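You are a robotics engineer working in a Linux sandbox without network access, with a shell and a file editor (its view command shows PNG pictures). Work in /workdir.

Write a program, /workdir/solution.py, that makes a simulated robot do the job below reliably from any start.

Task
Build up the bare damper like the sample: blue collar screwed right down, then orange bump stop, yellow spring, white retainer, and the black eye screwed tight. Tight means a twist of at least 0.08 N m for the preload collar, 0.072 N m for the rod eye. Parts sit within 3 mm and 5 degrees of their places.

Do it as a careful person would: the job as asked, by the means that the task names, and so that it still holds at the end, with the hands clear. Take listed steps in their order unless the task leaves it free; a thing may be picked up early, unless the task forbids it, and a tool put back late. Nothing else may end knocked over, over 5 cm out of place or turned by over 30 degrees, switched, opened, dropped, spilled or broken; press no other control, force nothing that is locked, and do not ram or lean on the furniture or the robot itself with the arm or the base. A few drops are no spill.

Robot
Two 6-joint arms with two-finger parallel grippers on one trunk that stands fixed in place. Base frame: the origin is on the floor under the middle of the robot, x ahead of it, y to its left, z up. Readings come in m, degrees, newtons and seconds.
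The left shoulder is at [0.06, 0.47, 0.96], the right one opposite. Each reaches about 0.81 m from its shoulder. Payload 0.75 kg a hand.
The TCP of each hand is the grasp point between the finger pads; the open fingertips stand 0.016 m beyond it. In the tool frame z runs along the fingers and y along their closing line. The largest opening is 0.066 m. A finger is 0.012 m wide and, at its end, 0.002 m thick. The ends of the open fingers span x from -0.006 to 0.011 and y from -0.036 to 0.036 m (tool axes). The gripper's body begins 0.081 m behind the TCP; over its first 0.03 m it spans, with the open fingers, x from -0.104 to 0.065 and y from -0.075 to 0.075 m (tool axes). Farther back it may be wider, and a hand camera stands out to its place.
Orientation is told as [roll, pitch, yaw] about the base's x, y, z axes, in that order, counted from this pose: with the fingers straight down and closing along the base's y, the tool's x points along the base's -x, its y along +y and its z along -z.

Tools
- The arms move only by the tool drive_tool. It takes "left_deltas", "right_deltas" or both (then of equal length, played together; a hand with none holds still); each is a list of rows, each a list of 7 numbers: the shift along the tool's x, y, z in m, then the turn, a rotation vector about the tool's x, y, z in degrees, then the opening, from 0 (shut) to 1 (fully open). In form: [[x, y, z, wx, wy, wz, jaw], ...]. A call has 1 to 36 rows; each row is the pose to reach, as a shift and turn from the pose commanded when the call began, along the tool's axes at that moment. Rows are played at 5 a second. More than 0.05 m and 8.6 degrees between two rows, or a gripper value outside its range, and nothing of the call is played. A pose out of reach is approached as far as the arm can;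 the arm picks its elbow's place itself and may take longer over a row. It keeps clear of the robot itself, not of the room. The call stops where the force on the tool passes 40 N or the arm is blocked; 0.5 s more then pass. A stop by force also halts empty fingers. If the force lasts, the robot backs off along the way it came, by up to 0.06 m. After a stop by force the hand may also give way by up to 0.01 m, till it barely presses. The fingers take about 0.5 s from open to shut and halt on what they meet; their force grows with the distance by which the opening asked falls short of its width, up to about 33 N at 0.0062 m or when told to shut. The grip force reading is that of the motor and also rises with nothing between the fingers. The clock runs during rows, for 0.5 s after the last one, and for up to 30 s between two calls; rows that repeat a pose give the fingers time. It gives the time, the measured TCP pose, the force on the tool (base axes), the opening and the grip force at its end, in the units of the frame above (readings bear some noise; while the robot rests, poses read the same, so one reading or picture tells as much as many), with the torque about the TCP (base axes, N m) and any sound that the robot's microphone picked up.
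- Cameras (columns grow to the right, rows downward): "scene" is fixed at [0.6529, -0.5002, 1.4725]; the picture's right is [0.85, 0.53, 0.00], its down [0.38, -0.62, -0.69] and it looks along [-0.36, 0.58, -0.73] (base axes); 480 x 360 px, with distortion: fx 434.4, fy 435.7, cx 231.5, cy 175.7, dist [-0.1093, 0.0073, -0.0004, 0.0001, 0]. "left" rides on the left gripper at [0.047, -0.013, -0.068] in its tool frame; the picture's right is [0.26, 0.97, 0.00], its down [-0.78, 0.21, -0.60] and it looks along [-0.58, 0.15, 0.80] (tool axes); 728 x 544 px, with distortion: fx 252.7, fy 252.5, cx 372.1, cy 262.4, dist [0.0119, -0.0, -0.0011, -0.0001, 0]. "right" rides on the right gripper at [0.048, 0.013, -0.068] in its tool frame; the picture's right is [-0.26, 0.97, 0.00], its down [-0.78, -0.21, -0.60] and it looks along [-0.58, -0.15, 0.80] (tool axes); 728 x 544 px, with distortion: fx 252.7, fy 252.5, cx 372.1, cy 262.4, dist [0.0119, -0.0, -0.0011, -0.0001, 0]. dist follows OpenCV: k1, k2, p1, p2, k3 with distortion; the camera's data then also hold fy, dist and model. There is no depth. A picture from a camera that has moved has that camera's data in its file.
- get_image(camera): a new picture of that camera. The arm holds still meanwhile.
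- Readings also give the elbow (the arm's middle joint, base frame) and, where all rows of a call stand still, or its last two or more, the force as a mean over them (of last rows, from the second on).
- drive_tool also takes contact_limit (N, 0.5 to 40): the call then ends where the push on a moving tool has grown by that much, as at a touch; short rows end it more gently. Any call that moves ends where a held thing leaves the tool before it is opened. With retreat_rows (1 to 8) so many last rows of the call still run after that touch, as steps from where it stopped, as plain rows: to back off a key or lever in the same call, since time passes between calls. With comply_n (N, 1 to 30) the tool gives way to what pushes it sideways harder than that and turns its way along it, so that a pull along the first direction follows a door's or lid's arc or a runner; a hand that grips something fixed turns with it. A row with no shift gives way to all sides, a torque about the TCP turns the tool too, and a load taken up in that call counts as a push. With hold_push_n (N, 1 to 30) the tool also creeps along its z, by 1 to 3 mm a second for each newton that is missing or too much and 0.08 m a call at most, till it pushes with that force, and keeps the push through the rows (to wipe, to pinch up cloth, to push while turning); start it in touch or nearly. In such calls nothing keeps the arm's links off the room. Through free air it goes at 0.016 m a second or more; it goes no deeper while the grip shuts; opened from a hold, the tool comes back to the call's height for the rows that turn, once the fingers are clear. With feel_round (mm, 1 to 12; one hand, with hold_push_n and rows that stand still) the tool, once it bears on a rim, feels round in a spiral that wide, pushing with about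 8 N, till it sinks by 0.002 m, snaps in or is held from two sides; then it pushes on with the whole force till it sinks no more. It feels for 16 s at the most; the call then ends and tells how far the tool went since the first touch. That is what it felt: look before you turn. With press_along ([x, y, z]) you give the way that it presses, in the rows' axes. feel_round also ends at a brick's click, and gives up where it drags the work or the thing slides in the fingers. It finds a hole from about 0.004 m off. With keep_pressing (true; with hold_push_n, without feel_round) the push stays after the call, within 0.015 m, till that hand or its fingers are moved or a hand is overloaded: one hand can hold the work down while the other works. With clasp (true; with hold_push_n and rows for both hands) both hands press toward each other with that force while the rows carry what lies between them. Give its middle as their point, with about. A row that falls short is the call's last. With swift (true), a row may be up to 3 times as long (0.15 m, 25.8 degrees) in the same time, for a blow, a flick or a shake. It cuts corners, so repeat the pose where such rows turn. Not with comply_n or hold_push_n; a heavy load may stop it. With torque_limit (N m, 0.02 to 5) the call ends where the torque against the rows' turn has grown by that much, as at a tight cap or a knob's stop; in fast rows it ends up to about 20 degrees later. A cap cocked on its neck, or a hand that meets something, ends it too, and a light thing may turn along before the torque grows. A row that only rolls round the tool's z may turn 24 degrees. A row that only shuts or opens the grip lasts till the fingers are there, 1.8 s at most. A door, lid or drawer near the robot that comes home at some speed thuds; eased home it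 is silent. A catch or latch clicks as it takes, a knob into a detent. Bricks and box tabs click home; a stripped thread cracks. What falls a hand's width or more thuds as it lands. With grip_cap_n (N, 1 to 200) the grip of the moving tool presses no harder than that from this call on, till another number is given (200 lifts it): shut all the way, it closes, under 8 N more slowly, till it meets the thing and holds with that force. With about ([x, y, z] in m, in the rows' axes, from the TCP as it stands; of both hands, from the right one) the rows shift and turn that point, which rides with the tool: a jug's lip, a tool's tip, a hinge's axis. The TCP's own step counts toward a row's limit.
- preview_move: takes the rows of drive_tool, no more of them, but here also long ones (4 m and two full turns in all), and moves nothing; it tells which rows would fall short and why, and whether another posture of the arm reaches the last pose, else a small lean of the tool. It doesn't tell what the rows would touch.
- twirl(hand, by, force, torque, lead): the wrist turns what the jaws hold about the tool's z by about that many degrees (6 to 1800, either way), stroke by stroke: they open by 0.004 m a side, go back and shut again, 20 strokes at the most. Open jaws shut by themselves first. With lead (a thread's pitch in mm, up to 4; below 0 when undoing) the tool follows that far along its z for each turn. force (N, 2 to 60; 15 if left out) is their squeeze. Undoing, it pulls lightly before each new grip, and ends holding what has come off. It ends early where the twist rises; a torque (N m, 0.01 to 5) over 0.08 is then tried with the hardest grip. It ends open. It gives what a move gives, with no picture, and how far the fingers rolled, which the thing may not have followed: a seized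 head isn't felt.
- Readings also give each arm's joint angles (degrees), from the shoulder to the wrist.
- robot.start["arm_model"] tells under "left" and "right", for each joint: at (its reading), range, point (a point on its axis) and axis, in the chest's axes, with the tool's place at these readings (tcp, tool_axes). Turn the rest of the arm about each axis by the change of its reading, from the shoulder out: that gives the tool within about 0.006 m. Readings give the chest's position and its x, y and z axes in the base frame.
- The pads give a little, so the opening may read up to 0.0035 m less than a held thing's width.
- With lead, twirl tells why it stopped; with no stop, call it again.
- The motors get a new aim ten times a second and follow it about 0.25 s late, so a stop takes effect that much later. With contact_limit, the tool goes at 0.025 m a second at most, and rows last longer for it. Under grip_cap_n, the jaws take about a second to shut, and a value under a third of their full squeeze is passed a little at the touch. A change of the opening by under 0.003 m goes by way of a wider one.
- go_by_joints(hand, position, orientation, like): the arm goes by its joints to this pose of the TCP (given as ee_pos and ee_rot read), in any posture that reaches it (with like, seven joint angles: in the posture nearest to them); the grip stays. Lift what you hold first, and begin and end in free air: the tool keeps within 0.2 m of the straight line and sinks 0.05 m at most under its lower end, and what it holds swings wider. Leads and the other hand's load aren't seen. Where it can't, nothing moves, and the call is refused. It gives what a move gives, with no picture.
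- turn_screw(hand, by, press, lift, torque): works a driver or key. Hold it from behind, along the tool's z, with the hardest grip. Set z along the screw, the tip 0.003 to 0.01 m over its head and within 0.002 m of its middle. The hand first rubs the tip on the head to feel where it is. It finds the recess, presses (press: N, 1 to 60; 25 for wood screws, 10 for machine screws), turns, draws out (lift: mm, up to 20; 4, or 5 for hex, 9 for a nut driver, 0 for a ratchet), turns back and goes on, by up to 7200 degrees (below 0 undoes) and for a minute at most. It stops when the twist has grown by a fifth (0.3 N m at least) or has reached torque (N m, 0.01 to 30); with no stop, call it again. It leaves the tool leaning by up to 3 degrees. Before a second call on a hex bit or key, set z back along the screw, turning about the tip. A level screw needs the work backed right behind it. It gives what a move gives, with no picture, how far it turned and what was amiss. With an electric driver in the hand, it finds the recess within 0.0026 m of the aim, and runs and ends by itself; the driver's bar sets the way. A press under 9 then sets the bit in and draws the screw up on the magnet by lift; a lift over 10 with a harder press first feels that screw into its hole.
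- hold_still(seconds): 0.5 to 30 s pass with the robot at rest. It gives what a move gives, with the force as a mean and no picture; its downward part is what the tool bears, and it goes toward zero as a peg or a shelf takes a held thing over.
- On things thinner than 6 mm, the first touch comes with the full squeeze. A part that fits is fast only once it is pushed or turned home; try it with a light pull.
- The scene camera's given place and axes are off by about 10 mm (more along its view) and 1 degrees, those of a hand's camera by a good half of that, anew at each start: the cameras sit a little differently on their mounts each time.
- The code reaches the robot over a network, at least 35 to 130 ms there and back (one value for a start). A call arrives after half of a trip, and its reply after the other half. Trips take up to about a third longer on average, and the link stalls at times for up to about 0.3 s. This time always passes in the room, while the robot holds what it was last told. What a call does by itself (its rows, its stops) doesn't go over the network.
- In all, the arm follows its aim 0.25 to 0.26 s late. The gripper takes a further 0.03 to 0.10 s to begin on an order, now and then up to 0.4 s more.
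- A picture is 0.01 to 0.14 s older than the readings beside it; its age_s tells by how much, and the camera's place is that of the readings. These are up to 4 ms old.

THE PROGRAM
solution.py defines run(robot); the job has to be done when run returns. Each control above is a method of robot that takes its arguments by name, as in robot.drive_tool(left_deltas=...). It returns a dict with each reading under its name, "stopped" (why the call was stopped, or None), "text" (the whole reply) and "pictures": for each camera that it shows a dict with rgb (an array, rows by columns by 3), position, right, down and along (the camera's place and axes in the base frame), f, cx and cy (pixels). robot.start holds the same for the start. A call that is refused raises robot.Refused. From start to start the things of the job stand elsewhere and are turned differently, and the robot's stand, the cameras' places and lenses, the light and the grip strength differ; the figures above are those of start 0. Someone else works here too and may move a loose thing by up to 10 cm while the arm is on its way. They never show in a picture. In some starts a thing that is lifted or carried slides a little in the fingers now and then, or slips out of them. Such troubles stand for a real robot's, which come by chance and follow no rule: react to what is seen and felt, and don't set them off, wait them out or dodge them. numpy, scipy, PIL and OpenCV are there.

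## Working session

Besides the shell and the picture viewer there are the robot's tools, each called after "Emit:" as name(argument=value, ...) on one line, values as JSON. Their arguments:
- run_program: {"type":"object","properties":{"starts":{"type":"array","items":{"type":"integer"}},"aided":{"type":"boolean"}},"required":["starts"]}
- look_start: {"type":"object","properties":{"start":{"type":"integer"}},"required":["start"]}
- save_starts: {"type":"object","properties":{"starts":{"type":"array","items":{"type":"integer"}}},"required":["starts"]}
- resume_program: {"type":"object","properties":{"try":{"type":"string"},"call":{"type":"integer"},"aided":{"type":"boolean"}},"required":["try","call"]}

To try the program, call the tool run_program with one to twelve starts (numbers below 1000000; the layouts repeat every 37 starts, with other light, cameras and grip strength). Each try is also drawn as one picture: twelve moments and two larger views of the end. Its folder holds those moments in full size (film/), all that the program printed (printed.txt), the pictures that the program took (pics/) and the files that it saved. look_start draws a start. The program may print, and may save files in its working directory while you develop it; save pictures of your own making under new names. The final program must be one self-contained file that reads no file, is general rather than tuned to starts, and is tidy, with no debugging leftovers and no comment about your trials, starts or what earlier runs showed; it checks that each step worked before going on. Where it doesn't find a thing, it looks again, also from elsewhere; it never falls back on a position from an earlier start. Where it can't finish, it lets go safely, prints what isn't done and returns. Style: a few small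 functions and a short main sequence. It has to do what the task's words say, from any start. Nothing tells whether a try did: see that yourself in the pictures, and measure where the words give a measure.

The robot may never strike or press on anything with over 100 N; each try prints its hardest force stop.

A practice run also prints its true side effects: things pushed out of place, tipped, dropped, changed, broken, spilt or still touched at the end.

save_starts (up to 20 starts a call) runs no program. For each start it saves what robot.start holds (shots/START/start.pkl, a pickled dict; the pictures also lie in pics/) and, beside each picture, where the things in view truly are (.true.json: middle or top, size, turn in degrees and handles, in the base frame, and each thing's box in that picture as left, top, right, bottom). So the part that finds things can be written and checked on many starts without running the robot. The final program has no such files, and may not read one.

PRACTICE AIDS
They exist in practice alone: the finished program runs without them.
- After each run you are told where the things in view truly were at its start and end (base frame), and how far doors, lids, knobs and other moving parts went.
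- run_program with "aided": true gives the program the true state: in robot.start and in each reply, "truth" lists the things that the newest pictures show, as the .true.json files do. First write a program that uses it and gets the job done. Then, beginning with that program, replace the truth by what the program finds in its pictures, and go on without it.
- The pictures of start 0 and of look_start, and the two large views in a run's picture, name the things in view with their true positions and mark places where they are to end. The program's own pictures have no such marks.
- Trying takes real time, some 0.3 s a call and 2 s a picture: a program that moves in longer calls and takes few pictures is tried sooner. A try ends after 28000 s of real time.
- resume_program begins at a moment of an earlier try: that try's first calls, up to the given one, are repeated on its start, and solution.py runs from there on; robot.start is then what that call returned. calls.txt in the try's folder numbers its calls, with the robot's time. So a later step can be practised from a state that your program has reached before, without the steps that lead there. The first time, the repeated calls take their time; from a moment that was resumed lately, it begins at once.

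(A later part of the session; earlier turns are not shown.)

Emit:
run_program(starts=[200,201,202,203,204,205,206,207])

```text
start 200: the program ran to its end; ended at 789 s after 386 calls; force stops 0; side effects: none; picture: runs/038_start200/film.png
truly, at the start (base frame, m): bump stop middle [0.349, 0.037, 0.756], turned 59.0 degrees; coil spring middle [0.443, 0.165, 0.787], turned 143.0 degrees; spring retainer middle [0.37, -0.135, 0.754], turned 149.0 degrees; preload collar middle [0.435, 0.059, 0.754], turned 171.0 degrees; rod eye middle [0.324, -0.121, 0.765], turned 113.0 degrees; narrow model wheel middle [0.575, -0.135, 0.771], turned -40.0 degrees; wide model wheel middle [0.58, -0.24, 0.776], turned -90.0 degrees; model shock absorber middle [0.567, 0.05, 0.757], turned -90.0 degrees; cooling head middle [0.41, -0.455, 0.764], turned -90.0 degrees; shock absorber rod middle [0.592, 0.05, 0.757], slid to -0.0 (shut 0.0, open 0.011); model shock absorber middle [0.567, 0.085, 0.757], turned -90.0 degrees; hub carrier middle [0.567, 0.139, 0.766], turned -120.0 degrees; narrow model wheel middle [0.68, -0.135, 0.771], turned -15.0 degrees; silencer middle [0.515, -0.428, 0.757], turned -90.0 degrees; hub carrier middle [0.568, 0.186, 0.766], turned -70.0 degrees
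truly, at the end (base frame, m): bump stop middle [0.435, -0.04, 0.844], turned 78.0 degrees; coil spring middle [0.435, -0.04, 0.833], turned 140.0 degrees; spring retainer middle [0.435, -0.04, 0.869], turned -137.0 degrees; preload collar middle [0.435, -0.04, 0.791], turned -157.0 degrees; rod eye middle [0.435, -0.04, 0.889], turned -35.0 degrees; cooling head middle [0.41, -0.455, 0.764], turned -90.0 degrees; cylinder liner middle [0.39, -0.525, 0.755], turned -90.0 degrees; silencer middle [0.515, -0.428, 0.757], turned -90.0 degrees
truly, parts that move: shock absorber rod slides from 0 (shut) to 11 (open) mm: -0 at the start, -0 to -0 on the way, -0 at the end; tester switch slides from 0 (shut) to 10 (open) mm: 0 at the start, 0 to 0 on the way, 0 at the end; tester knob turns from 0 (shut) to 135 (open) degrees: 45 at the start, 45 to 45 on the way, 45 at the end; servo arm turns from -70 (shut) to 70 (open) degrees: 20 at the start, 20 to 20 on the way, 20 at the end; top desk cabinet drawer slides from 0 (shut) to 315 (open) mm: 0 at the start, 0 to 0 on the way, 0 at the end
The damper is built up.

start 201: the program ran to its end; ended at 861 s after 422 calls; force stops 0; side effects: none; picture: runs/038_start201/film.png
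truly, at the start (base frame, m): bump stop middle [0.436, 0.051, 0.756], turned -107.0 degrees; coil spring middle [0.504, 0.103, 0.787], turned 14.0 degrees; spring retainer middle [0.449, -0.128, 0.754], turned 90.0 degrees; preload collar middle [0.398, 0.197, 0.754], turned -24.0 degrees; rod eye middle [0.479, 0.034, 0.765], turned 52.0 degrees; wheel nut middle [0.615, 0.14, 0.78], turned -120.0 degrees; hub carrier middle [0.618, 0.186, 0.766], turned -70.0 degrees; hub carrier middle [0.618, 0.138, 0.766], turned -120.0 degrees; model shock absorber middle [0.617, 0.085, 0.757], turned -90.0 degrees; model shock absorber middle [0.617, 0.05, 0.757], turned -90.0 degrees; shock absorber rod middle [0.642, 0.085, 0.757], slid to -0.0 (shut 0.0, open 0.011); drive shaft middle [0.678, 0.26, 0.753], turned -94.0 degrees; shock absorber rod middle [0.642, 0.05, 0.757], slid to -0.0 (shut 0.0, open 0.011); tester switch middle [0.69, 0.11, 0.78], slid to 0.0 (shut 0.0, open 0.01); drive shaft middle [0.7, 0.26, 0.753], turned -84.0 degrees
truly, at the end (base frame, m): bump stop middle [0.485, -0.04, 0.844], turned -64.0 degrees; coil spring middle [0.485, -0.039, 0.833], turned 12.0 degrees; spring retainer middle [0.485, -0.04, 0.869], turned 124.0 degrees; preload collar middle [0.485, -0.04, 0.791], turned -78.0 degrees; rod eye middle [0.485, -0.04, 0.889], turned -46.0 degrees; cooling head middle [0.46, -0.455, 0.764], turned -90.0 degrees; cylinder liner middle [0.44, -0.525, 0.755], turned -90.0 degrees; silencer middle [0.565, -0.428, 0.757], turned -90.0 degrees
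truly, parts that move: shock absorber rod slides from 0 (shut) to 11 (open) mm: -0 at the start, -0 to -0 on the way, -0 at the end; tester switch slides from 0 (shut) to 10 (open) mm: 0 at the start, 0 to 0 on the way, 0 at the end; tester knob turns from 0 (shut) to 135 (open) degrees: 45 at the start, 45 to 45 on the way, 45 at the end; servo arm turns from -70 (shut) to 70 (open) degrees: 20 at the start, 20 to 20 on the way, 20 at the end; top desk cabinet drawer slides from 0 (shut) to 315 (open) mm: 0 at the start, 0 to 0 on the way, 0 at the end
The damper is built up.

start 202: the program ran to its end; ended at 779 s after 387 calls; force stops 0; side effects: none; picture: runs/038_start202/film.png
truly, at the start (base frame, m): bump stop middle [0.236, 0.094, 0.756], turned 153.0 degrees; coil spring middle [0.343, 0.047, 0.787], turned -65.0 degrees; spring retainer middle [0.548, -0.002, 0.754], turned 132.0 degrees; preload collar middle [0.519, 0.135, 0.754], turned 76.0 degrees; rod eye middle [0.36, 0.161, 0.765], turned 10.0 degrees; wheel nut middle [0.442, 0.286, 0.78], turned -75.0 degrees; wheel nut middle [0.41, 0.318, 0.78], turned -25.0 degrees; hub carrier middle [0.445, 0.287, 0.766], turned -75.0 degrees; hub carrier middle [0.411, 0.321, 0.766], turned -25.0 degrees; model shock absorber middle [0.482, 0.249, 0.757], turned -45.0 degrees; model shock absorber middle [0.507, 0.224, 0.757], turned -45.0 degrees; shock absorber rod middle [0.5, 0.267, 0.757], slid to -0.0 (shut 0.0, open 0.011); tester switch middle [0.516, 0.318, 0.78], slid to 0.0 (shut 0.0, open 0.01); shock absorber rod middle [0.525, 0.242, 0.757], slid to -0.0 (shut 0.0, open 0.011); tester knob middle [0.541, 0.336, 0.782], turned to 45.0 degrees (shut 0.0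, open 135.0); drive shaft middle [0.402, 0.416, 0.753], turned -49.0 degrees
truly, at the end (base frame, m): bump stop middle [0.477, 0.067, 0.844], turned -82.0 degrees; coil spring middle [0.477, 0.067, 0.833], turned -52.0 degrees; spring retainer middle [0.477, 0.067, 0.869], turned -132.0 degrees; preload collar middle [0.477, 0.067, 0.791], turned 70.0 degrees; rod eye middle [0.477, 0.067, 0.889], turned -55.0 degrees; drive shaft middle [0.402, 0.416, 0.753], turned -49.0 degrees; hub carrier middle [0.411, 0.321, 0.766], turned -25.0 degrees; drive shaft middle [0.417, 0.431, 0.753], turned -39.0 degrees; hub carrier middle [0.445, 0.287, 0.766], turned -75.0 degrees; model rear wing middle [0.488, 0.488, 0.781], turned 39.0 degrees; tester switch middle [0.516, 0.318, 0.78], slid to 0.0 (shut 0.0, open 0.01); gearbox cover middle [0.332, 0.641, 0.761], turned -139.0 degrees; model shock absorber middle [0.482, 0.249, 0.757], turned -45.0 degrees; tester knob middle [0.541, 0.336, 0.782], turned to 45.0 degrees (shut 0.0, open 135.0); shock absorber rod middle [0.5, 0.267, 0.757], slid to -0.0 (shut 0.0, open 0.011); nine volt battery middle [0.564, 0.382, 0.778], turned -45.0 degrees
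truly, parts that move: shock absorber rod slides from 0 (shut) to 11 (open) mm: -0 at the start, -0 to -0 on the way, -0 at the end; tester switch slides from 0 (shut) to 10 (open) mm: 0 at the start, 0 to 0 on the way, 0 at the end; tester knob turns from 0 (shut) to 135 (open) degrees: 45 at the start, 45 to 45 on the way, 45 at the end; servo arm turns from -70 (shut) to 70 (open) degrees: 20 at the start, 20 to 20 on the way, 20 at the end; top desk cabinet drawer slides from 0 (shut) to 315 (open) mm: 0 at the start, 0 to 0 on the way, 0 at the end
The damper is built up.

start 203: the program ran to its end; ended at 798 s after 380 calls; force stops 0; side effects: none; picture: runs/038_start203/film.png
truly, at the start (base frame, m): bump stop middle [0.396, 0.189, 0.756], turned 83.0 degrees; coil spring middle [0.46, 0.224, 0.787], turned 18.0 degrees; spring retainer middle [0.381, -0.045, 0.754], turned 24.0 degrees; preload collar middle [0.461, 0.041, 0.754], turned -102.0 degrees; rod eye middle [0.362, -0.219, 0.765], turned -82.0 degrees; hub carrier middle [0.618, 0.138, 0.766], turned -120.0 degrees; hub carrier middle [0.618, 0.186, 0.766], turned -70.0 degrees; model shock absorber middle [0.617, 0.085, 0.757], turned -90.0 degrees; model shock absorber middle [0.617, 0.05, 0.757], turned -90.0 degrees; shock absorber rod middle [0.642, 0.085, 0.757], slid to -0.0 (shut 0.0, open 0.011); shock absorber rod middle [0.642, 0.05, 0.757], slid to -0.0 (shut 0.0, open 0.011)
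truly, at the end (base frame, m): bump stop middle [0.485, -0.04, 0.844], turned 125.0 degrees; coil spring middle [0.484, -0.04, 0.833], turned 34.0 degrees; spring retainer middle [0.485, -0.04, 0.869], turned 51.0 degrees; preload collar middle [0.485, -0.04, 0.791], turned -77.0 degrees; rod eye middle [0.485, -0.04, 0.889], turned 164.0 degrees; cooling head middle [0.46, -0.455, 0.764], turned -90.0 degrees; cylinder liner middle [0.44, -0.525, 0.755], turned -90.0 degrees; silencer middle [0.565, -0.428, 0.757], turned -90.0 degrees
truly, parts that move: shock absorber rod slides from 0 (shut) to 11 (open) mm: -0 at the start, -0 to -0 on the way, -0 at the end; tester switch slides from 0 (shut) to 10 (open) mm: 0 at the start, 0 to 0 on the way, 0 at the end; tester knob turns from 0 (shut) to 135 (open) degrees: 45 at the start, 45 to 45 on the way, 45 at the end; servo arm turns from -70 (shut) to 70 (open) degrees: 20 at the start, 20 to 20 on the way, 20 at the end; top desk cabinet drawer slides from 0 (shut) to 315 (open) mm: 0 at the start, 0 to 0 on the way, 0 at the end
The damper is built up.

start 204: the program ran to its end; ended at 778 s after 367 calls; force stops 0; side effects: none; picture: runs/038_start204/film.png
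truly, at the start (base frame, m): bump stop middle [0.371, 0.006, 0.756], turned 178.0 degrees; coil spring middle [0.348, 0.176, 0.787], turned -34.0 degrees; spring retainer middle [0.329, -0.103, 0.754], turned -32.0 degrees; preload collar middle [0.412, 0.1, 0.754], turned 142.0 degrees; rod eye middle [0.301, -0.185, 0.765], turned 51.0 degrees; wheel nut middle [0.565, 0.14, 0.78], turned -120.0 degrees; hub carrier middle [0.568, 0.138, 0.766], turned -120.0 degrees; model shock absorber middle [0.567, 0.085, 0.757], turned -90.0 degrees; model shock absorber middle [0.567, 0.05, 0.757], turned -90.0 degrees; hub carrier middle [0.568, 0.186, 0.766], turned -70.0 degrees; shock absorber rod middle [0.592, 0.085, 0.757], slid to -0.0 (shut 0.0, open 0.011); shock absorber rod middle [0.592, 0.05, 0.757], slid to -0.0 (shut 0.0, open 0.011); tester switch middle [0.64, 0.11, 0.78], slid to 0.0 (shut 0.0, open 0.01); tester knob middle [0.67, 0.105, 0.782], turned to 45.0 degrees (shut 0.0, open 135.0); narrow model wheel middle [0.575, -0.135, 0.771], turned -40.0 degrees; drive shaft middle [0.628, 0.26, 0.753], turned -94.0 degrees
truly, at the end (base frame, m): bump stop middle [0.435, -0.04, 0.844], turned -152.0 degrees; coil spring middle [0.435, -0.04, 0.833], turned -54.0 degrees; spring retainer middle [0.435, -0.04, 0.869], turned -100.0 degrees; preload collar middle [0.435, -0.04, 0.791], turned 135.0 degrees; rod eye middle [0.435, -0.04, 0.889], turned -10.0 degrees; cooling head middle [0.41, -0.455, 0.764], turned -90.0 degrees; cylinder liner middle [0.39, -0.525, 0.755], turned -90.0 degrees; silencer middle [0.515, -0.428, 0.757], turned -90.0 degrees
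truly, parts that move: shock absorber rod slides from 0 (shut) to 11 (open) mm: -0 at the start, -0 to -0 on the way, -0 at the end; tester switch slides from 0 (shut) to 10 (open) mm: 0 at the start, 0 to 0 on the way, 0 at the end; tester knob turns from 0 (shut) to 135 (open) degrees: 45 at the start, 45 to 45 on the way, 45 at the end; servo arm turns from -70 (shut) to 70 (open) degrees: 20 at the start, 20 to 20 on the way, 20 at the end; top desk cabinet drawer slides from 0 (shut) to 315 (open) mm: 0 at the start, 0 to 0 on the way, 0 at the end
The damper is built up.

start 205: the program ran to its end; ended at 751 s after 340 calls; force stops 0; side effects: none; picture: runs/038_start205/film.png
truly, at the start (base frame, m): bump stop middle [0.281, -0.101, 0.756], turned 154.0 degrees; coil spring middle [0.308, 0.091, 0.787], turned 58.0 degrees; spring retainer middle [0.38, -0.254, 0.754], turned 42.0 degrees; preload collar middle [0.335, -0.063, 0.754], turned -85.0 degrees; rod eye middle [0.339, -0.177, 0.765], turned -64.0 degrees; wide model wheel middle [0.58, -0.34, 0.776], turned -90.0 degrees; cooling head middle [0.41, -0.555, 0.764], turned -90.0 degrees; silencer middle [0.515, -0.528, 0.757], turned -90.0 degrees; wheel nut middle [0.565, 0.04, 0.78], turned -120.0 degrees; narrow model wheel middle [0.575, -0.235, 0.771], turned -40.0 degrees; hub carrier middle [0.567, 0.038, 0.766], turned -120.0 degrees; model shock absorber middle [0.567, -0.015, 0.757], turned -90.0 degrees; hub carrier middle [0.568, 0.086, 0.766], turned -70.0 degrees; cylinder liner middle [0.39, -0.625, 0.755], turned -90.0 degrees; model shock absorber middle [0.567, -0.05, 0.757], turned -90.0 degrees; wide model wheel middle [0.685, -0.34, 0.776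], turned -65.0 degrees
truly, at the end (base frame, m): bump stop middle [0.435, -0.14, 0.844], turned 46.0 degrees; coil spring middle [0.436, -0.14, 0.833], turned 27.0 degrees; spring retainer middle [0.435, -0.14, 0.869], turned 45.0 degrees; preload collar middle [0.435, -0.14, 0.791], turned -114.0 degrees; rod eye middle [0.435, -0.14, 0.889], turned -101.0 degrees; cooling head middle [0.41, -0.555, 0.764], turned -90.0 degrees; cylinder liner middle [0.39, -0.625, 0.755], turned -90.0 degrees; silencer middle [0.515, -0.528, 0.757], turned -90.0 degrees; wide model wheel middle [0.58, -0.34, 0.776], turned -90.0 degrees
truly, parts that move: shock absorber rod slides from 0 (shut) to 11 (open) mm: -0 at the start, -0 to -0 on the way, -0 at the end; tester switch slides from 0 (shut) to 10 (open) mm: 0 at the start, 0 to 0 on the way, 0 at the end; tester knob turns from 0 (shut) to 135 (open) degrees: 45 at the start, 45 to 45 on the way, 45 at the end; servo arm turns from -70 (shut) to 70 (open) degrees: 20 at the start, 20 to 20 on the way, 20 at the end; top desk cabinet drawer slides from 0 (shut) to 315 (open) mm: 0 at the start, 0 to 0 on the way, 0 at the end
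The damper is built up.

start 206: the program ran to its end; ended at 800 s after 394 calls; force stops 0; side effects: none; picture: runs/038_start206/film.png
truly, at the start (base frame, m): bump stop middle [0.396, -0.04, 0.756], turned 58.0 degrees; coil spring middle [0.527, 0.005, 0.787], turned 13.0 degrees; spring retainer middle [0.387, -0.286, 0.754], turned -89.0 degrees; preload collar middle [0.45, -0.013, 0.754], turned -172.0 degrees; rod eye middle [0.421, -0.093, 0.765], turned 41.0 degrees; hub carrier middle [0.618, 0.088, 0.766], turned -120.0 degrees; hub carrier middle [0.618, 0.136, 0.766], turned -70.0 degrees; model shock absorber middle [0.617, 0.035, 0.757], turned -90.0 degrees; model shock absorber middle [0.617, 0.0, 0.757], turned -90.0 degrees; shock absorber rod middle [0.642, 0.035, 0.757], slid to -0.0 (shut 0.0, open 0.011); shock absorber rod middle [0.642, 0.0, 0.757], slid to -0.0 (shut 0.0, open 0.011); tester switch middle [0.69, 0.06, 0.78], slid to 0.0 (shut 0.0, open 0.01)
truly, at the end (base frame, m): bump stop middle [0.485, -0.09, 0.844], turned 12.0 degrees; coil spring middle [0.485, -0.089, 0.833], turned 45.0 degrees; spring retainer middle [0.485, -0.09, 0.869], turned -92.0 degrees; preload collar middle [0.485, -0.09, 0.791], turned -119.0 degrees; rod eye middle [0.485, -0.09, 0.889], turned -25.0 degrees; cooling head middle [0.46, -0.505, 0.764], turned -90.0 degrees; silencer middle [0.565, -0.478, 0.757], turned -90.0 degrees
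truly, parts that move: shock absorber rod slides from 0 (shut) to 11 (open) mm: -0 at the start, -0 to -0 on the way, -0 at the end; tester switch slides from 0 (shut) to 10 (open) mm: 0 at the start, 0 to 0 on the way, 0 at the end; tester knob turns from 0 (shut) to 135 (open) degrees: 45 at the start, 45 to 45 on the way, 45 at the end; servo arm turns from -70 (shut) to 70 (open) degrees: 20 at the start, 20 to 20 on the way, 20 at the end; top desk cabinet drawer slides from 0 (shut) to 315 (open) mm: 0 at the start, 0 to 0 on the way, 0 at the end; second desk cabinet drawer slides from 0 (shut) to 315 (open) mm: 0 at the start, 0 to 0 on the way, 0 at the end
The damper is built up.

start 207: the program ran to its end; ended at 788 s after 387 calls; force stops 0; side effects: none; picture: runs/038_start207/film.png
truly, at the start (base frame, m): bump stop middle [0.374, -0.023, 0.756], turned -14.0 degrees; coil spring middle [0.416, 0.154, 0.787], turned 173.0 degrees; spring retainer middle [0.476, -0.089, 0.754], turned -112.0 degrees; preload collar middle [0.463, 0.082, 0.754], turned -30.0 degrees; rod eye middle [0.416, -0.083, 0.765], turned 36.0 degrees; wheel nut middle [0.41, 0.247, 0.78], turned -25.0 degrees; wheel nut middle [0.442, 0.216, 0.78], turned -75.0 degrees; hub carrier middle [0.411, 0.25, 0.766], turned -25.0 degrees; hub carrier middle [0.445, 0.216, 0.766], turned -75.0 degrees; model shock absorber middle [0.482, 0.178, 0.757], turned -45.0 degrees; model shock absorber middle [0.507, 0.153, 0.757], turned -45.0 degrees; shock absorber rod middle [0.5, 0.196, 0.757], slid to -0.0 (shut 0.0, open 0.011); tester switch middle [0.516, 0.247, 0.78], slid to 0.0 (shut 0.0, open 0.01); shock absorber rod middle [0.525, 0.171,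 0.757], slid to -0.0 (shut 0.0, open 0.011); drive shaft middle [0.402, 0.345, 0.753], turned -49.0 degrees; tester knob middle [0.541, 0.265, 0.782], turned to 45.0 degrees (shut 0.0, open 135.0)
truly, at the end (base frame, m): bump stop middle [0.477, -0.004, 0.844], turned 8.0 degrees; coil spring middle [0.477, -0.003, 0.833], turned 170.0 degrees; spring retainer middle [0.477, -0.003, 0.869], turned -118.0 degrees; preload collar middle [0.477, -0.004, 0.791], turned -96.0 degrees; rod eye middle [0.477, -0.004, 0.889], turned -108.0 degrees; wheel nut middle [0.41, 0.247, 0.78], turned -25.0 degrees; hub carrier middle [0.411, 0.25, 0.766], turned -25.0 degrees; wheel nut middle [0.442, 0.216, 0.78], turned -75.0 degrees; hub carrier middle [0.445, 0.216, 0.766], turned -75.0 degrees; tester switch middle [0.516, 0.247, 0.78], slid to 0.0 (shut 0.0, open 0.01); tester knob middle [0.541, 0.265, 0.782], turned to 45.0 degrees (shut 0.0, open 135.0); model shock absorber middle [0.482, 0.178, 0.757], turned -45.0 degrees; shock absorber rod middle [0.5, 0.196, 0.757], slid to -0.0 (shut 0.0, open 0.011); servo tester middle [0.549, 0.273, 0.763], turned -45.0 degrees
truly, parts that move: shock absorber rod slides from 0 (shut) to 11 (open) mm: -0 at the start, -0 to -0 on the way, -0 at the end; tester switch slides from 0 (shut) to 10 (open) mm: 0 at the start, 0 to 0 on the way, 0 at the end; tester knob turns from 0 (shut) to 135 (open) degrees: 45 at the start, 45 to 45 on the way, 45 at the end
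The damper is built up.
```

```bash
cd /workdir && cp solution.py good_038.py && wc -l solution.py && ls runs | tail -12
```

```text
1382 solution.py
037_start96
037_start97
037_start98
037_start99
038_start200
038_start201
038_start202
038_start203
038_start204
038_start205
038_start206
038_start207
```

View /workdir/runs/038_start200/film.png

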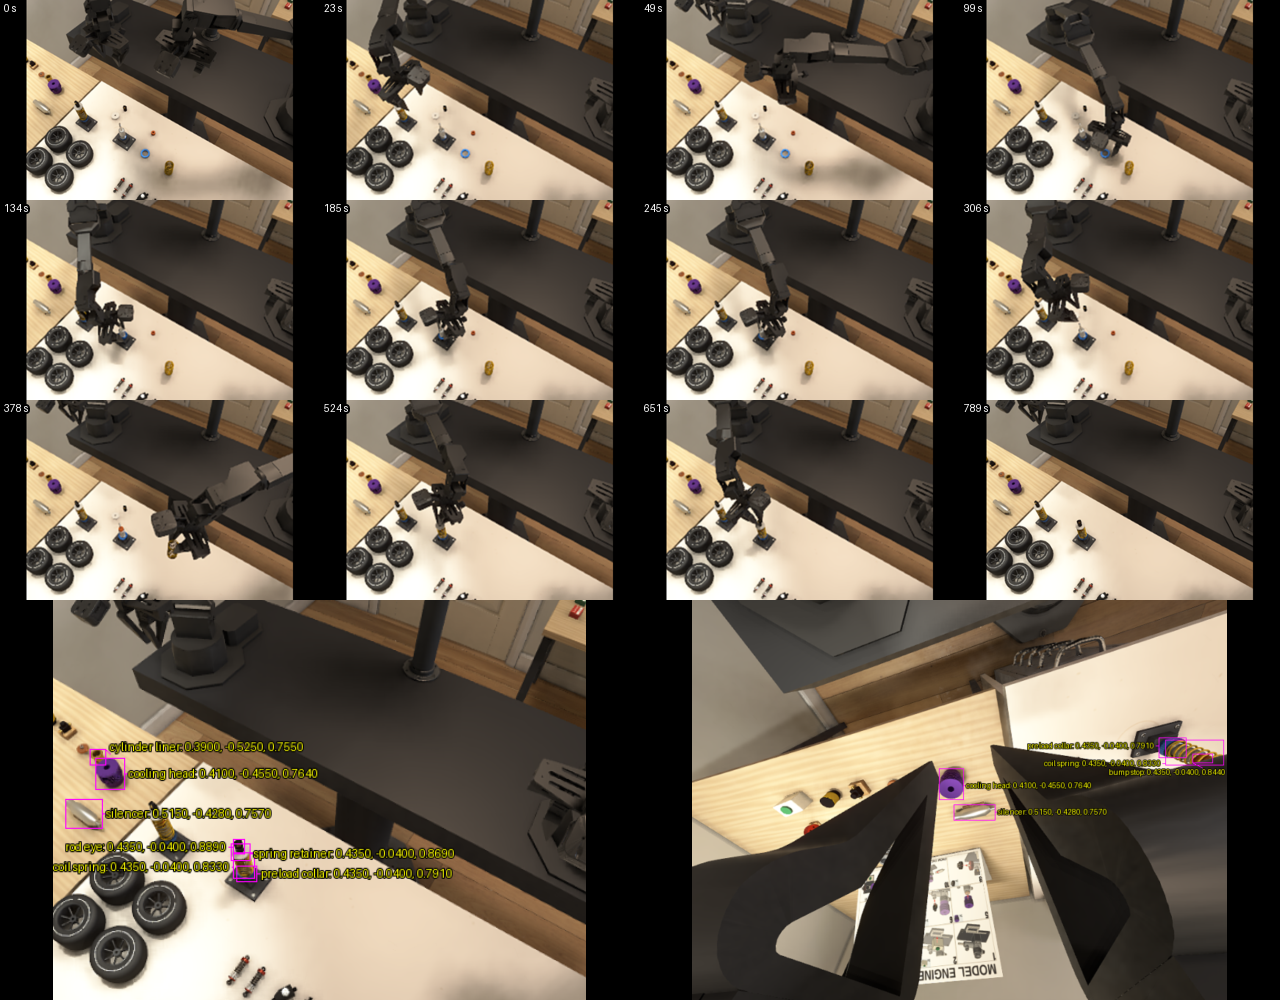

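Emit:
run_program(starts=[208,209,210,211,212,213,214,215], aided=false)

```text
start 208: the program ran to its end; ended at 872 s after 437 calls; force stops 0; side effects: none; picture: runs/039_start208/film.png
truly, at the start (base frame, m): bump stop middle [0.279, -0.078, 0.756], turned -144.0 degrees; coil spring middle [0.414, -0.019, 0.787], turned -20.0 degrees; spring retainer middle [0.416, -0.278, 0.754], turned 140.0 degrees; preload collar middle [0.465, -0.156, 0.754], turned -109.0 degrees; rod eye middle [0.31, -0.113, 0.765], turned -83.0 degrees; wheel nut middle [0.515, -0.01, 0.78], turned -120.0 degrees; wheel nut middle [0.515, 0.035, 0.78], turned -70.0 degrees; hub carrier middle [0.517, -0.011, 0.766], turned -120.0 degrees; hub carrier middle [0.518, 0.036, 0.766], turned -70.0 degrees; model shock absorber middle [0.517, -0.065, 0.757], turned -90.0 degrees; model shock absorber middle [0.517, -0.1, 0.757], turned -90.0 degrees; shock absorber rod middle [0.542, -0.065, 0.757], slid to -0.0 (shut 0.0, open 0.011); shock absorber rod middle [0.542, -0.1, 0.757], slid to -0.0 (shut 0.0, open 0.011); narrow model wheel middle [0.525, -0.285, 0.771], turned -40.0 degrees; tester switch middle [0.59, -0.04, 0.78], slid to 0.0 (shut 0.0, open 0.01); wide model wheel middle [0.53, -0.39, 0.776], turned -90.0 degrees
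truly, at the end (base frame, m): bump stop middle [0.385, -0.19, 0.844], turned -173.0 degrees; coil spring middle [0.385, -0.19, 0.833], turned -34.0 degrees; spring retainer middle [0.385, -0.19, 0.869], turned -136.0 degrees; preload collar middle [0.385, -0.19, 0.791], turned 88.0 degrees; rod eye middle [0.385, -0.19, 0.889], turned -150.0 degrees; cooling head middle [0.36, -0.605, 0.764], turned -90.0 degrees; wide model wheel middle [0.53, -0.39, 0.776], turned -90.0 degrees; narrow model wheel middle [0.525, -0.285, 0.771], turned -40.0 degrees; cylinder liner middle [0.34, -0.675, 0.755], turned -90.0 degrees
truly, parts that move: shock absorber rod slides from 0 (shut) to 11 (open) mm: -0 at the start, -0 to -0 on the way, -0 at the end; tester switch slides from 0 (shut) to 10 (open) mm: 0 at the start, 0 to 0 on the way, 0 at the end; tester knob turns from 0 (shut) to 135 (open) degrees: 45 at the start, 45 to 45 on the way, 45 at the end; servo arm turns from -70 (shut) to 70 (open) degrees: 20 at the start, 20 to 20 on the way, 20 at the end
The damper is built up.

start 209: the program ran to its end; ended at 748 s after 356 calls; force stops 0; side effects: none; picture: runs/039_start209/film.png
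truly, at the start (base frame, m): bump stop middle [0.353, 0.089, 0.756], turned 113.0 degrees; coil spring middle [0.483, 0.073, 0.787], turned 74.0 degrees; spring retainer middle [0.334, -0.091, 0.754], turned -169.0 degrees; preload collar middle [0.389, 0.026, 0.754], turned -133.0 degrees; rod eye middle [0.321, -0.223, 0.765], turned 22.0 degrees; wheel nut middle [0.565, 0.14, 0.78], turned -120.0 degrees; hub carrier middle [0.567, 0.139, 0.766], turned -120.0 degrees; model shock absorber middle [0.567, 0.085, 0.757], turned -90.0 degrees; model shock absorber middle [0.567, 0.05, 0.757], turned -90.0 degrees; narrow model wheel middle [0.575, -0.135, 0.771], turned -40.0 degrees; hub carrier middle [0.568, 0.186, 0.766], turned -70.0 degrees; shock absorber rod middle [0.592, 0.085, 0.757], slid to -0.0 (shut 0.0, open 0.011); wide model wheel middle [0.58, -0.24, 0.776], turned -90.0 degrees; shock absorber rod middle [0.592, 0.05, 0.757], slid to -0.0 (shut 0.0, open 0.011); tester switch middle [0.64, 0.11, 0.78], slid to 0.0 (shut 0.0, open 0.01); tester knob middle [0.67, 0.105, 0.782], turned to 45.0 degrees (shut 0.0, open 135.0)
truly, at the end (base frame, m): bump stop middle [0.435, -0.04, 0.844], turned 127.0 degrees; coil spring middle [0.436, -0.04, 0.833], turned 51.0 degrees; spring retainer middle [0.435, -0.04, 0.869], turned -180.0 degrees; preload collar middle [0.435, -0.04, 0.791], turned -66.0 degrees; rod eye middle [0.435, -0.04, 0.889], turned -48.0 degrees; cooling head middle [0.41, -0.455, 0.764], turned -90.0 degrees; cylinder liner middle [0.39, -0.525, 0.755], turned -90.0 degrees; silencer middle [0.515, -0.428, 0.757], turned -90.0 degrees; wide model wheel middle [0.58, -0.24, 0.776], turned -90.0 degrees
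truly, parts that move: shock absorber rod slides from 0 (shut) to 11 (open) mm: -0 at the start, -0 to -0 on the way, -0 at the end; tester switch slides from 0 (shut) to 10 (open) mm: 0 at the start, 0 to 0 on the way, 0 at the end; tester knob turns from 0 (shut) to 135 (open) degrees: 45 at the start, 45 to 45 on the way, 45 at the end; servo arm turns from -70 (shut) to 70 (open) degrees: 20 at the start, 20 to 20 on the way, 20 at the end; top desk cabinet drawer slides from 0 (shut) to 315 (open) mm: 0 at the start, 0 to 0 on the way, 0 at the end
The damper is built up.

start 210: the program ran to its end; ended at 817 s after 412 calls; force stops 0; side effects: none; picture: runs/039_start210/film.png
truly, at the start (base frame, m): bump stop middle [0.399, 0.018, 0.756], turned 0.0 degrees; coil spring middle [0.4, 0.089, 0.787], turned 121.0 degrees; spring retainer middle [0.419, -0.122, 0.754], turned 54.0 degrees; preload collar middle [0.512, 0.054, 0.754], turned -176.0 degrees; rod eye middle [0.344, 0.045, 0.765], turned 157.0 degrees
truly, at the end (base frame, m): bump stop middle [0.485, -0.04, 0.844], turned 22.0 degrees; coil spring middle [0.485, -0.04, 0.833], turned 114.0 degrees; spring retainer middle [0.485, -0.04, 0.869], turned 104.0 degrees; preload collar middle [0.485, -0.04, 0.791], turned 146.0 degrees; rod eye middle [0.485, -0.04, 0.889], turned -20.0 degrees; cooling head middle [0.46, -0.455, 0.764], turned -90.0 degrees; silencer middle [0.565, -0.428, 0.757], turned -90.0 degrees
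truly, parts that move: shock absorber rod slides from 0 (shut) to 11 (open) mm: -0 at the start, -0 to -0 on the way, -0 at the end; tester switch slides from 0 (shut) to 10 (open) mm: 0 at the start, 0 to 0 on the way, 0 at the end; tester knob turns from 0 (shut) to 135 (open) degrees: 45 at the start, 45 to 45 on the way, 45 at the end; servo arm turns from -70 (shut) to 70 (open) degrees: 20 at the start, 20 to 20 on the way, 20 at the end; top desk cabinet drawer slides from 0 (shut) to 315 (open) mm: 0 at the start, 0 to 0 on the way, 0 at the end
The damper is built up.

start 211: the program ran to its end; ended at 1059 s after 481 calls; force stops 0; side effects: none; picture: runs/039_start211/film.png
truly, at the start (base frame, m): bump stop middle [0.349, 0.142, 0.756], turned -134.0 degrees; coil spring middle [0.392, 0.102, 0.787], turned -80.0 degrees; spring retainer middle [0.447, -0.148, 0.754], turned -3.0 degrees; preload collar middle [0.489, 0.117, 0.754], turned 145.0 degrees; rod eye middle [0.345, -0.061, 0.765], turned -64.0 degrees; narrow model wheel middle [0.625, -0.135, 0.771], turned -40.0 degrees; hub carrier middle [0.617, 0.139, 0.766], turned -120.0 degrees; hub carrier middle [0.618, 0.186, 0.766], turned -70.0 degrees; model shock absorber middle [0.617, 0.085, 0.757], turned -90.0 degrees; model shock absorber middle [0.617, 0.05, 0.757], turned -90.0 degrees; wide model wheel middle [0.63, -0.24, 0.776], turned -90.0 degrees; shock absorber rod middle [0.642, 0.085, 0.757], slid to -0.0 (shut 0.0, open 0.011); shock absorber rod middle [0.642, 0.05, 0.757], slid to -0.0 (shut 0.0, open 0.011); tester switch middle [0.69, 0.11, 0.78], slid to 0.0 (shut 0.0, open 0.01)
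truly, at the end (base frame, m): bump stop middle [0.485, -0.04, 0.844], turned -47.0 degrees; coil spring middle [0.485, -0.039, 0.833], turned -94.0 degrees; spring retainer middle [0.542, -0.162, 0.754], turned 50.0 degrees; preload collar middle [0.485, -0.04, 0.791], turned 106.0 degrees; rod eye middle [0.345, -0.061, 0.765], turned -64.0 degrees; cooling head middle [0.46, -0.455, 0.764], turned -90.0 degrees; cylinder liner middle [0.44, -0.525, 0.755], turned -90.0 degrees; silencer middle [0.565, -0.428, 0.757], turned -90.0 degrees
truly, parts that move: shock absorber rod slides from 0 (shut) to 11 (open) mm: -0 at the start, -0 to -0 on the way, -0 at the end; tester switch slides from 0 (shut) to 10 (open) mm: 0 at the start, 0 to 0 on the way, 0 at the end; tester knob turns from 0 (shut) to 135 (open) degrees: 45 at the start, 45 to 45 on the way, 45 at the end; servo arm turns from -70 (shut) to 70 (open) degrees: 20 at the start, 20 to 20 on the way, 20 at the end; top desk cabinet drawer slides from 0 (shut) to 315 (open) mm: 0 at the start, 0 to 0 on the way, 0 at the end
The white retainer: it slipped out of the fingers.
The white retainer: no hand can bring it to the damper.
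The white retainer: no hand can bring it to the damper.
The white retainer: no hand can bring it to the damper.
The white retainer: no hand can bring it to the damper.
The white retainer: no hand can bring it to the damper.
Stopped: the white retainer could not be put on. Not done: white retainer, black rod eye.

start 212: the program ran to its end; ended at 848 s after 410 calls; force stops 0; side effects: none; picture: runs/039_start212/film.png
truly, at the start (base frame, m): bump stop middle [0.307, 0.192, 0.756], turned 72.0 degrees; coil spring middle [0.414, 0.142, 0.787], turned -91.0 degrees; spring retainer middle [0.369, -0.143, 0.754], turned -96.0 degrees; preload collar middle [0.337, 0.096, 0.754], turned -67.0 degrees; rod eye middle [0.39, -0.06, 0.765], turned -79.0 degrees; narrow model wheel middle [0.575, -0.035, 0.771], turned -40.0 degrees; wide model wheel middle [0.58, -0.14, 0.776], turned -90.0 degrees; cooling head middle [0.41, -0.355, 0.764], turned -90.0 degrees; silencer middle [0.515, -0.328, 0.757], turned -90.0 degrees; model shock absorber middle [0.567, 0.15, 0.757], turned -90.0 degrees; wheel nut middle [0.565, 0.285, 0.78], turned -70.0 degrees; narrow model wheel middle [0.68, -0.035, 0.771], turned -15.0 degrees; wide model wheel middle [0.685, -0.14, 0.776], turned -65.0 degrees; model shock absorber middle [0.567, 0.185, 0.757], turned -90.0 degrees; shock absorber rod middle [0.592, 0.15, 0.757], slid to -0.0 (shut 0.0, open 0.011); hub carrier middle [0.567, 0.239, 0.766], turned -120.0 degrees
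truly, at the end (base frame, m): bump stop middle [0.435, 0.06, 0.844], turned 156.0 degrees; coil spring middle [0.435, 0.061, 0.833], turned -96.0 degrees; spring retainer middle [0.435, 0.06, 0.869], turned -10.0 degrees; preload collar middle [0.435, 0.06, 0.791], turned -93.0 degrees; rod eye middle [0.435, 0.06, 0.889], turned 177.0 degrees; cooling head middle [0.41, -0.355, 0.764], turned -90.0 degrees; cylinder liner middle [0.39, -0.425, 0.755], turned -90.0 degrees; silencer middle [0.515, -0.328, 0.757], turned -90.0 degrees; wheel nut middle [0.565, 0.24, 0.78], turned -120.0 degrees; hub carrier middle [0.568, 0.286, 0.766], turned -70.0 degrees; hub carrier middle [0.567, 0.239, 0.766], turned -120.0 degrees
truly, parts that move: shock absorber rod slides from 0 (shut) to 11 (open) mm: -0 at the start, -0 to -0 on the way, -0 at the end; tester switch slides from 0 (shut) to 10 (open) mm: 0 at the start, 0 to 0 on the way, 0 at the end; servo arm turns from -70 (shut) to 70 (open) degrees: 20 at the start, 20 to 20 on the way, 20 at the end; tester knob turns from 0 (shut) to 135 (open) degrees: 45 at the start, 45 to 45 on the way, 45 at the end; top desk cabinet drawer slides from 0 (shut) to 315 (open) mm: 0 at the start, 0 to 0 on the way, 0 at the end
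The damper is built up.

start 213: the program ran to its end; ended at 832 s after 405 calls; force stops 0; side effects: none; picture: runs/039_start213/film.png
truly, at the start (base frame, m): bump stop middle [0.388, 0.195, 0.756], turned -114.0 degrees; coil spring middle [0.429, 0.296, 0.787], turned 160.0 degrees; spring retainer middle [0.407, -0.031, 0.754], turned 40.0 degrees; preload collar middle [0.355, 0.072, 0.754], turned 50.0 degrees; rod eye middle [0.321, -0.067, 0.765], turned 27.0 degrees; wide model wheel middle [0.58, -0.14, 0.776], turned -90.0 degrees; narrow model wheel middle [0.575, -0.035, 0.771], turned -40.0 degrees; cooling head middle [0.41, -0.355, 0.764], turned -90.0 degrees; hub carrier middle [0.567, 0.239, 0.766], turned -120.0 degrees; hub carrier middle [0.568, 0.286, 0.766], turned -70.0 degrees; model shock absorber middle [0.567, 0.185, 0.757], turned -90.0 degrees; model shock absorber middle [0.567, 0.15, 0.757], turned -90.0 degrees; shock absorber rod middle [0.592, 0.185, 0.757], slid to -0.0 (shut 0.0, open 0.011); shock absorber rod middle [0.592, 0.15, 0.757], slid to -0.0 (shut 0.0, open 0.011); tester switch middle [0.64, 0.21, 0.78], slid to 0.0 (shut 0.0, open 0.01); cylinder liner middle [0.39, -0.425, 0.755], turned -90.0 degrees
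truly, at the end (base frame, m): bump stop middle [0.435, 0.06, 0.844], turned -119.0 degrees; coil spring middle [0.436, 0.06, 0.833], turned 177.0 degrees; spring retainer middle [0.435, 0.06, 0.869], turned 79.0 degrees; preload collar middle [0.435, 0.06, 0.791], turned 41.0 degrees; rod eye middle [0.435, 0.06, 0.889], turned -8.0 degrees; cooling head middle [0.41, -0.355, 0.764], turned -90.0 degrees; cylinder liner middle [0.39, -0.425, 0.755], turned -90.0 degrees; silencer middle [0.515, -0.328, 0.757], turned -90.0 degrees; wheel nut middle [0.565, 0.24, 0.78], turned -120.0 degrees; hub carrier middle [0.568, 0.286, 0.766], turned -70.0 degrees
truly, parts that move: shock absorber rod slides from 0 (shut) to 11 (open) mm: -0 at the start, -0 to -0 on the way, -0 at the end; tester switch slides from 0 (shut) to 10 (open) mm: 0 at the start, 0 to 0 on the way, 0 at the end; servo arm turns from -70 (shut) to 70 (open) degrees: 20 at the start, 20 to 20 on the way, 20 at the end; tester knob turns from 0 (shut) to 135 (open) degrees: 45 at the start, 45 to 45 on the way, 45 at the end; top desk cabinet drawer slides from 0 (shut) to 315 (open) mm: 0 at the start, 0 to 0 on the way, 0 at the end
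The white retainer: it is not where it was.
The damper is built up.

start 214: the program ran to its end; ended at 848 s after 415 calls; force stops 0; side effects: none; picture: runs/039_start214/film.png
truly, at the start (base frame, m): bump stop middle [0.366, -0.015, 0.756], turned -64.0 degrees; coil spring middle [0.501, 0.075, 0.787], turned -65.0 degrees; spring retainer middle [0.562, -0.16, 0.754], turned -142.0 degrees; preload collar middle [0.397, 0.121, 0.754], turned 164.0 degrees; rod eye middle [0.505, -0.205, 0.765], turned -178.0 degrees; wheel nut middle [0.442, 0.216, 0.78], turned -75.0 degrees; wheel nut middle [0.41, 0.247, 0.78], turned -25.0 degrees; hub carrier middle [0.445, 0.216, 0.766], turned -75.0 degrees; hub carrier middle [0.411, 0.25, 0.766], turned -25.0 degrees; model shock absorber middle [0.482, 0.178, 0.757], turned -45.0 degrees; model shock absorber middle [0.507, 0.153, 0.757], turned -45.0 degrees; shock absorber rod middle [0.5, 0.196, 0.757], slid to -0.0 (shut 0.0, open 0.011); tester switch middle [0.516, 0.247, 0.78], slid to 0.0 (shut 0.0, open 0.01); shock absorber rod middle [0.525, 0.171, 0.757], slid to -0.0 (shut 0.0, open 0.011); tester knob middle [0.541, 0.265, 0.782], turned to 45.0 degrees (shut 0.0, open 135.0); drive shaft middle [0.402, 0.345, 0.753], turned -49.0 degrees
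truly, at the end (base frame, m): bump stop middle [0.477, -0.004, 0.844], turned -81.0 degrees; coil spring middle [0.478, -0.003, 0.833], turned -79.0 degrees; spring retainer middle [0.478, -0.003, 0.869], turned -166.0 degrees; preload collar middle [0.477, -0.004, 0.791], turned 152.0 degrees; rod eye middle [0.477, -0.004, 0.889], turned 96.0 degrees; hub carrier middle [0.411, 0.25, 0.766], turned -25.0 degrees; hub carrier middle [0.445, 0.216, 0.766], turned -75.0 degrees; model shock absorber middle [0.482, 0.178, 0.757], turned -45.0 degrees; shock absorber rod middle [0.5, 0.196, 0.757], slid to -0.0 (shut 0.0, open 0.011); model shock absorber middle [0.507, 0.153, 0.757], turned -45.0 degrees
truly, parts that move: shock absorber rod slides from 0 (shut) to 11 (open) mm: -0 at the start, -0 to -0 on the way, -0 at the end; tester switch slides from 0 (shut) to 10 (open) mm: 0 at the start, 0 to 0 on the way, 0 at the end; tester knob turns from 0 (shut) to 135 (open) degrees: 45 at the start, 45 to 45 on the way, 45 at the end; servo arm turns from -70 (shut) to 70 (open) degrees: 20 at the start, 20 to 20 on the way, 20 at the end
The damper is built up.

start 215: the program ran to its end; ended at 859 s after 431 calls; force stops 0; side effects: none; picture: runs/039_start215/film.png
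truly, at the start (base frame, m): bump stop middle [0.324, 0.05, 0.756], turned 104.0 degrees; coil spring middle [0.373, 0.101, 0.787], turned -130.0 degrees; spring retainer middle [0.359, -0.011, 0.754], turned 66.0 degrees; preload collar middle [0.463, 0.083, 0.754], turned 63.0 degrees; rod eye middle [0.393, -0.071, 0.765], turned -121.0 degrees; narrow model wheel middle [0.575, -0.085, 0.771], turned -40.0 degrees; wide model wheel middle [0.58, -0.19, 0.776], turned -90.0 degrees; wheel nut middle [0.565, 0.19, 0.78], turned -120.0 degrees
truly, at the end (base frame, m): bump stop middle [0.435, 0.01, 0.844], turned 125.0 degrees; coil spring middle [0.435, 0.01, 0.833], turned -135.0 degrees; spring retainer middle [0.435, 0.01, 0.869], turned 52.0 degrees; preload collar middle [0.435, 0.01, 0.791], turned -102.0 degrees; rod eye middle [0.435, 0.01, 0.889], turned 141.0 degrees; cooling head middle [0.41, -0.405, 0.764], turned -90.0 degrees; cylinder liner middle [0.39, -0.475, 0.755], turned -90.0 degrees; silencer middle [0.515, -0.378, 0.757], turned -90.0 degrees; wheel nut middle [0.565, 0.235, 0.78], turned -70.0 degrees
truly, parts that move: shock absorber rod slides from 0 (shut) to 11 (open) mm: -0 at the start, -0 to -0 on the way, -0 at the end; tester switch slides from 0 (shut) to 10 (open) mm: 0 at the start, 0 to 0 on the way, 0 at the end; servo arm turns from -70 (shut) to 70 (open) degrees: 20 at the start, 20 to 20 on the way, 20 at the end; tester knob turns from 0 (shut) to 135 (open) degrees: 45 at the start, 45 to 45 on the way, 45 at the end
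The damper is built up.
```

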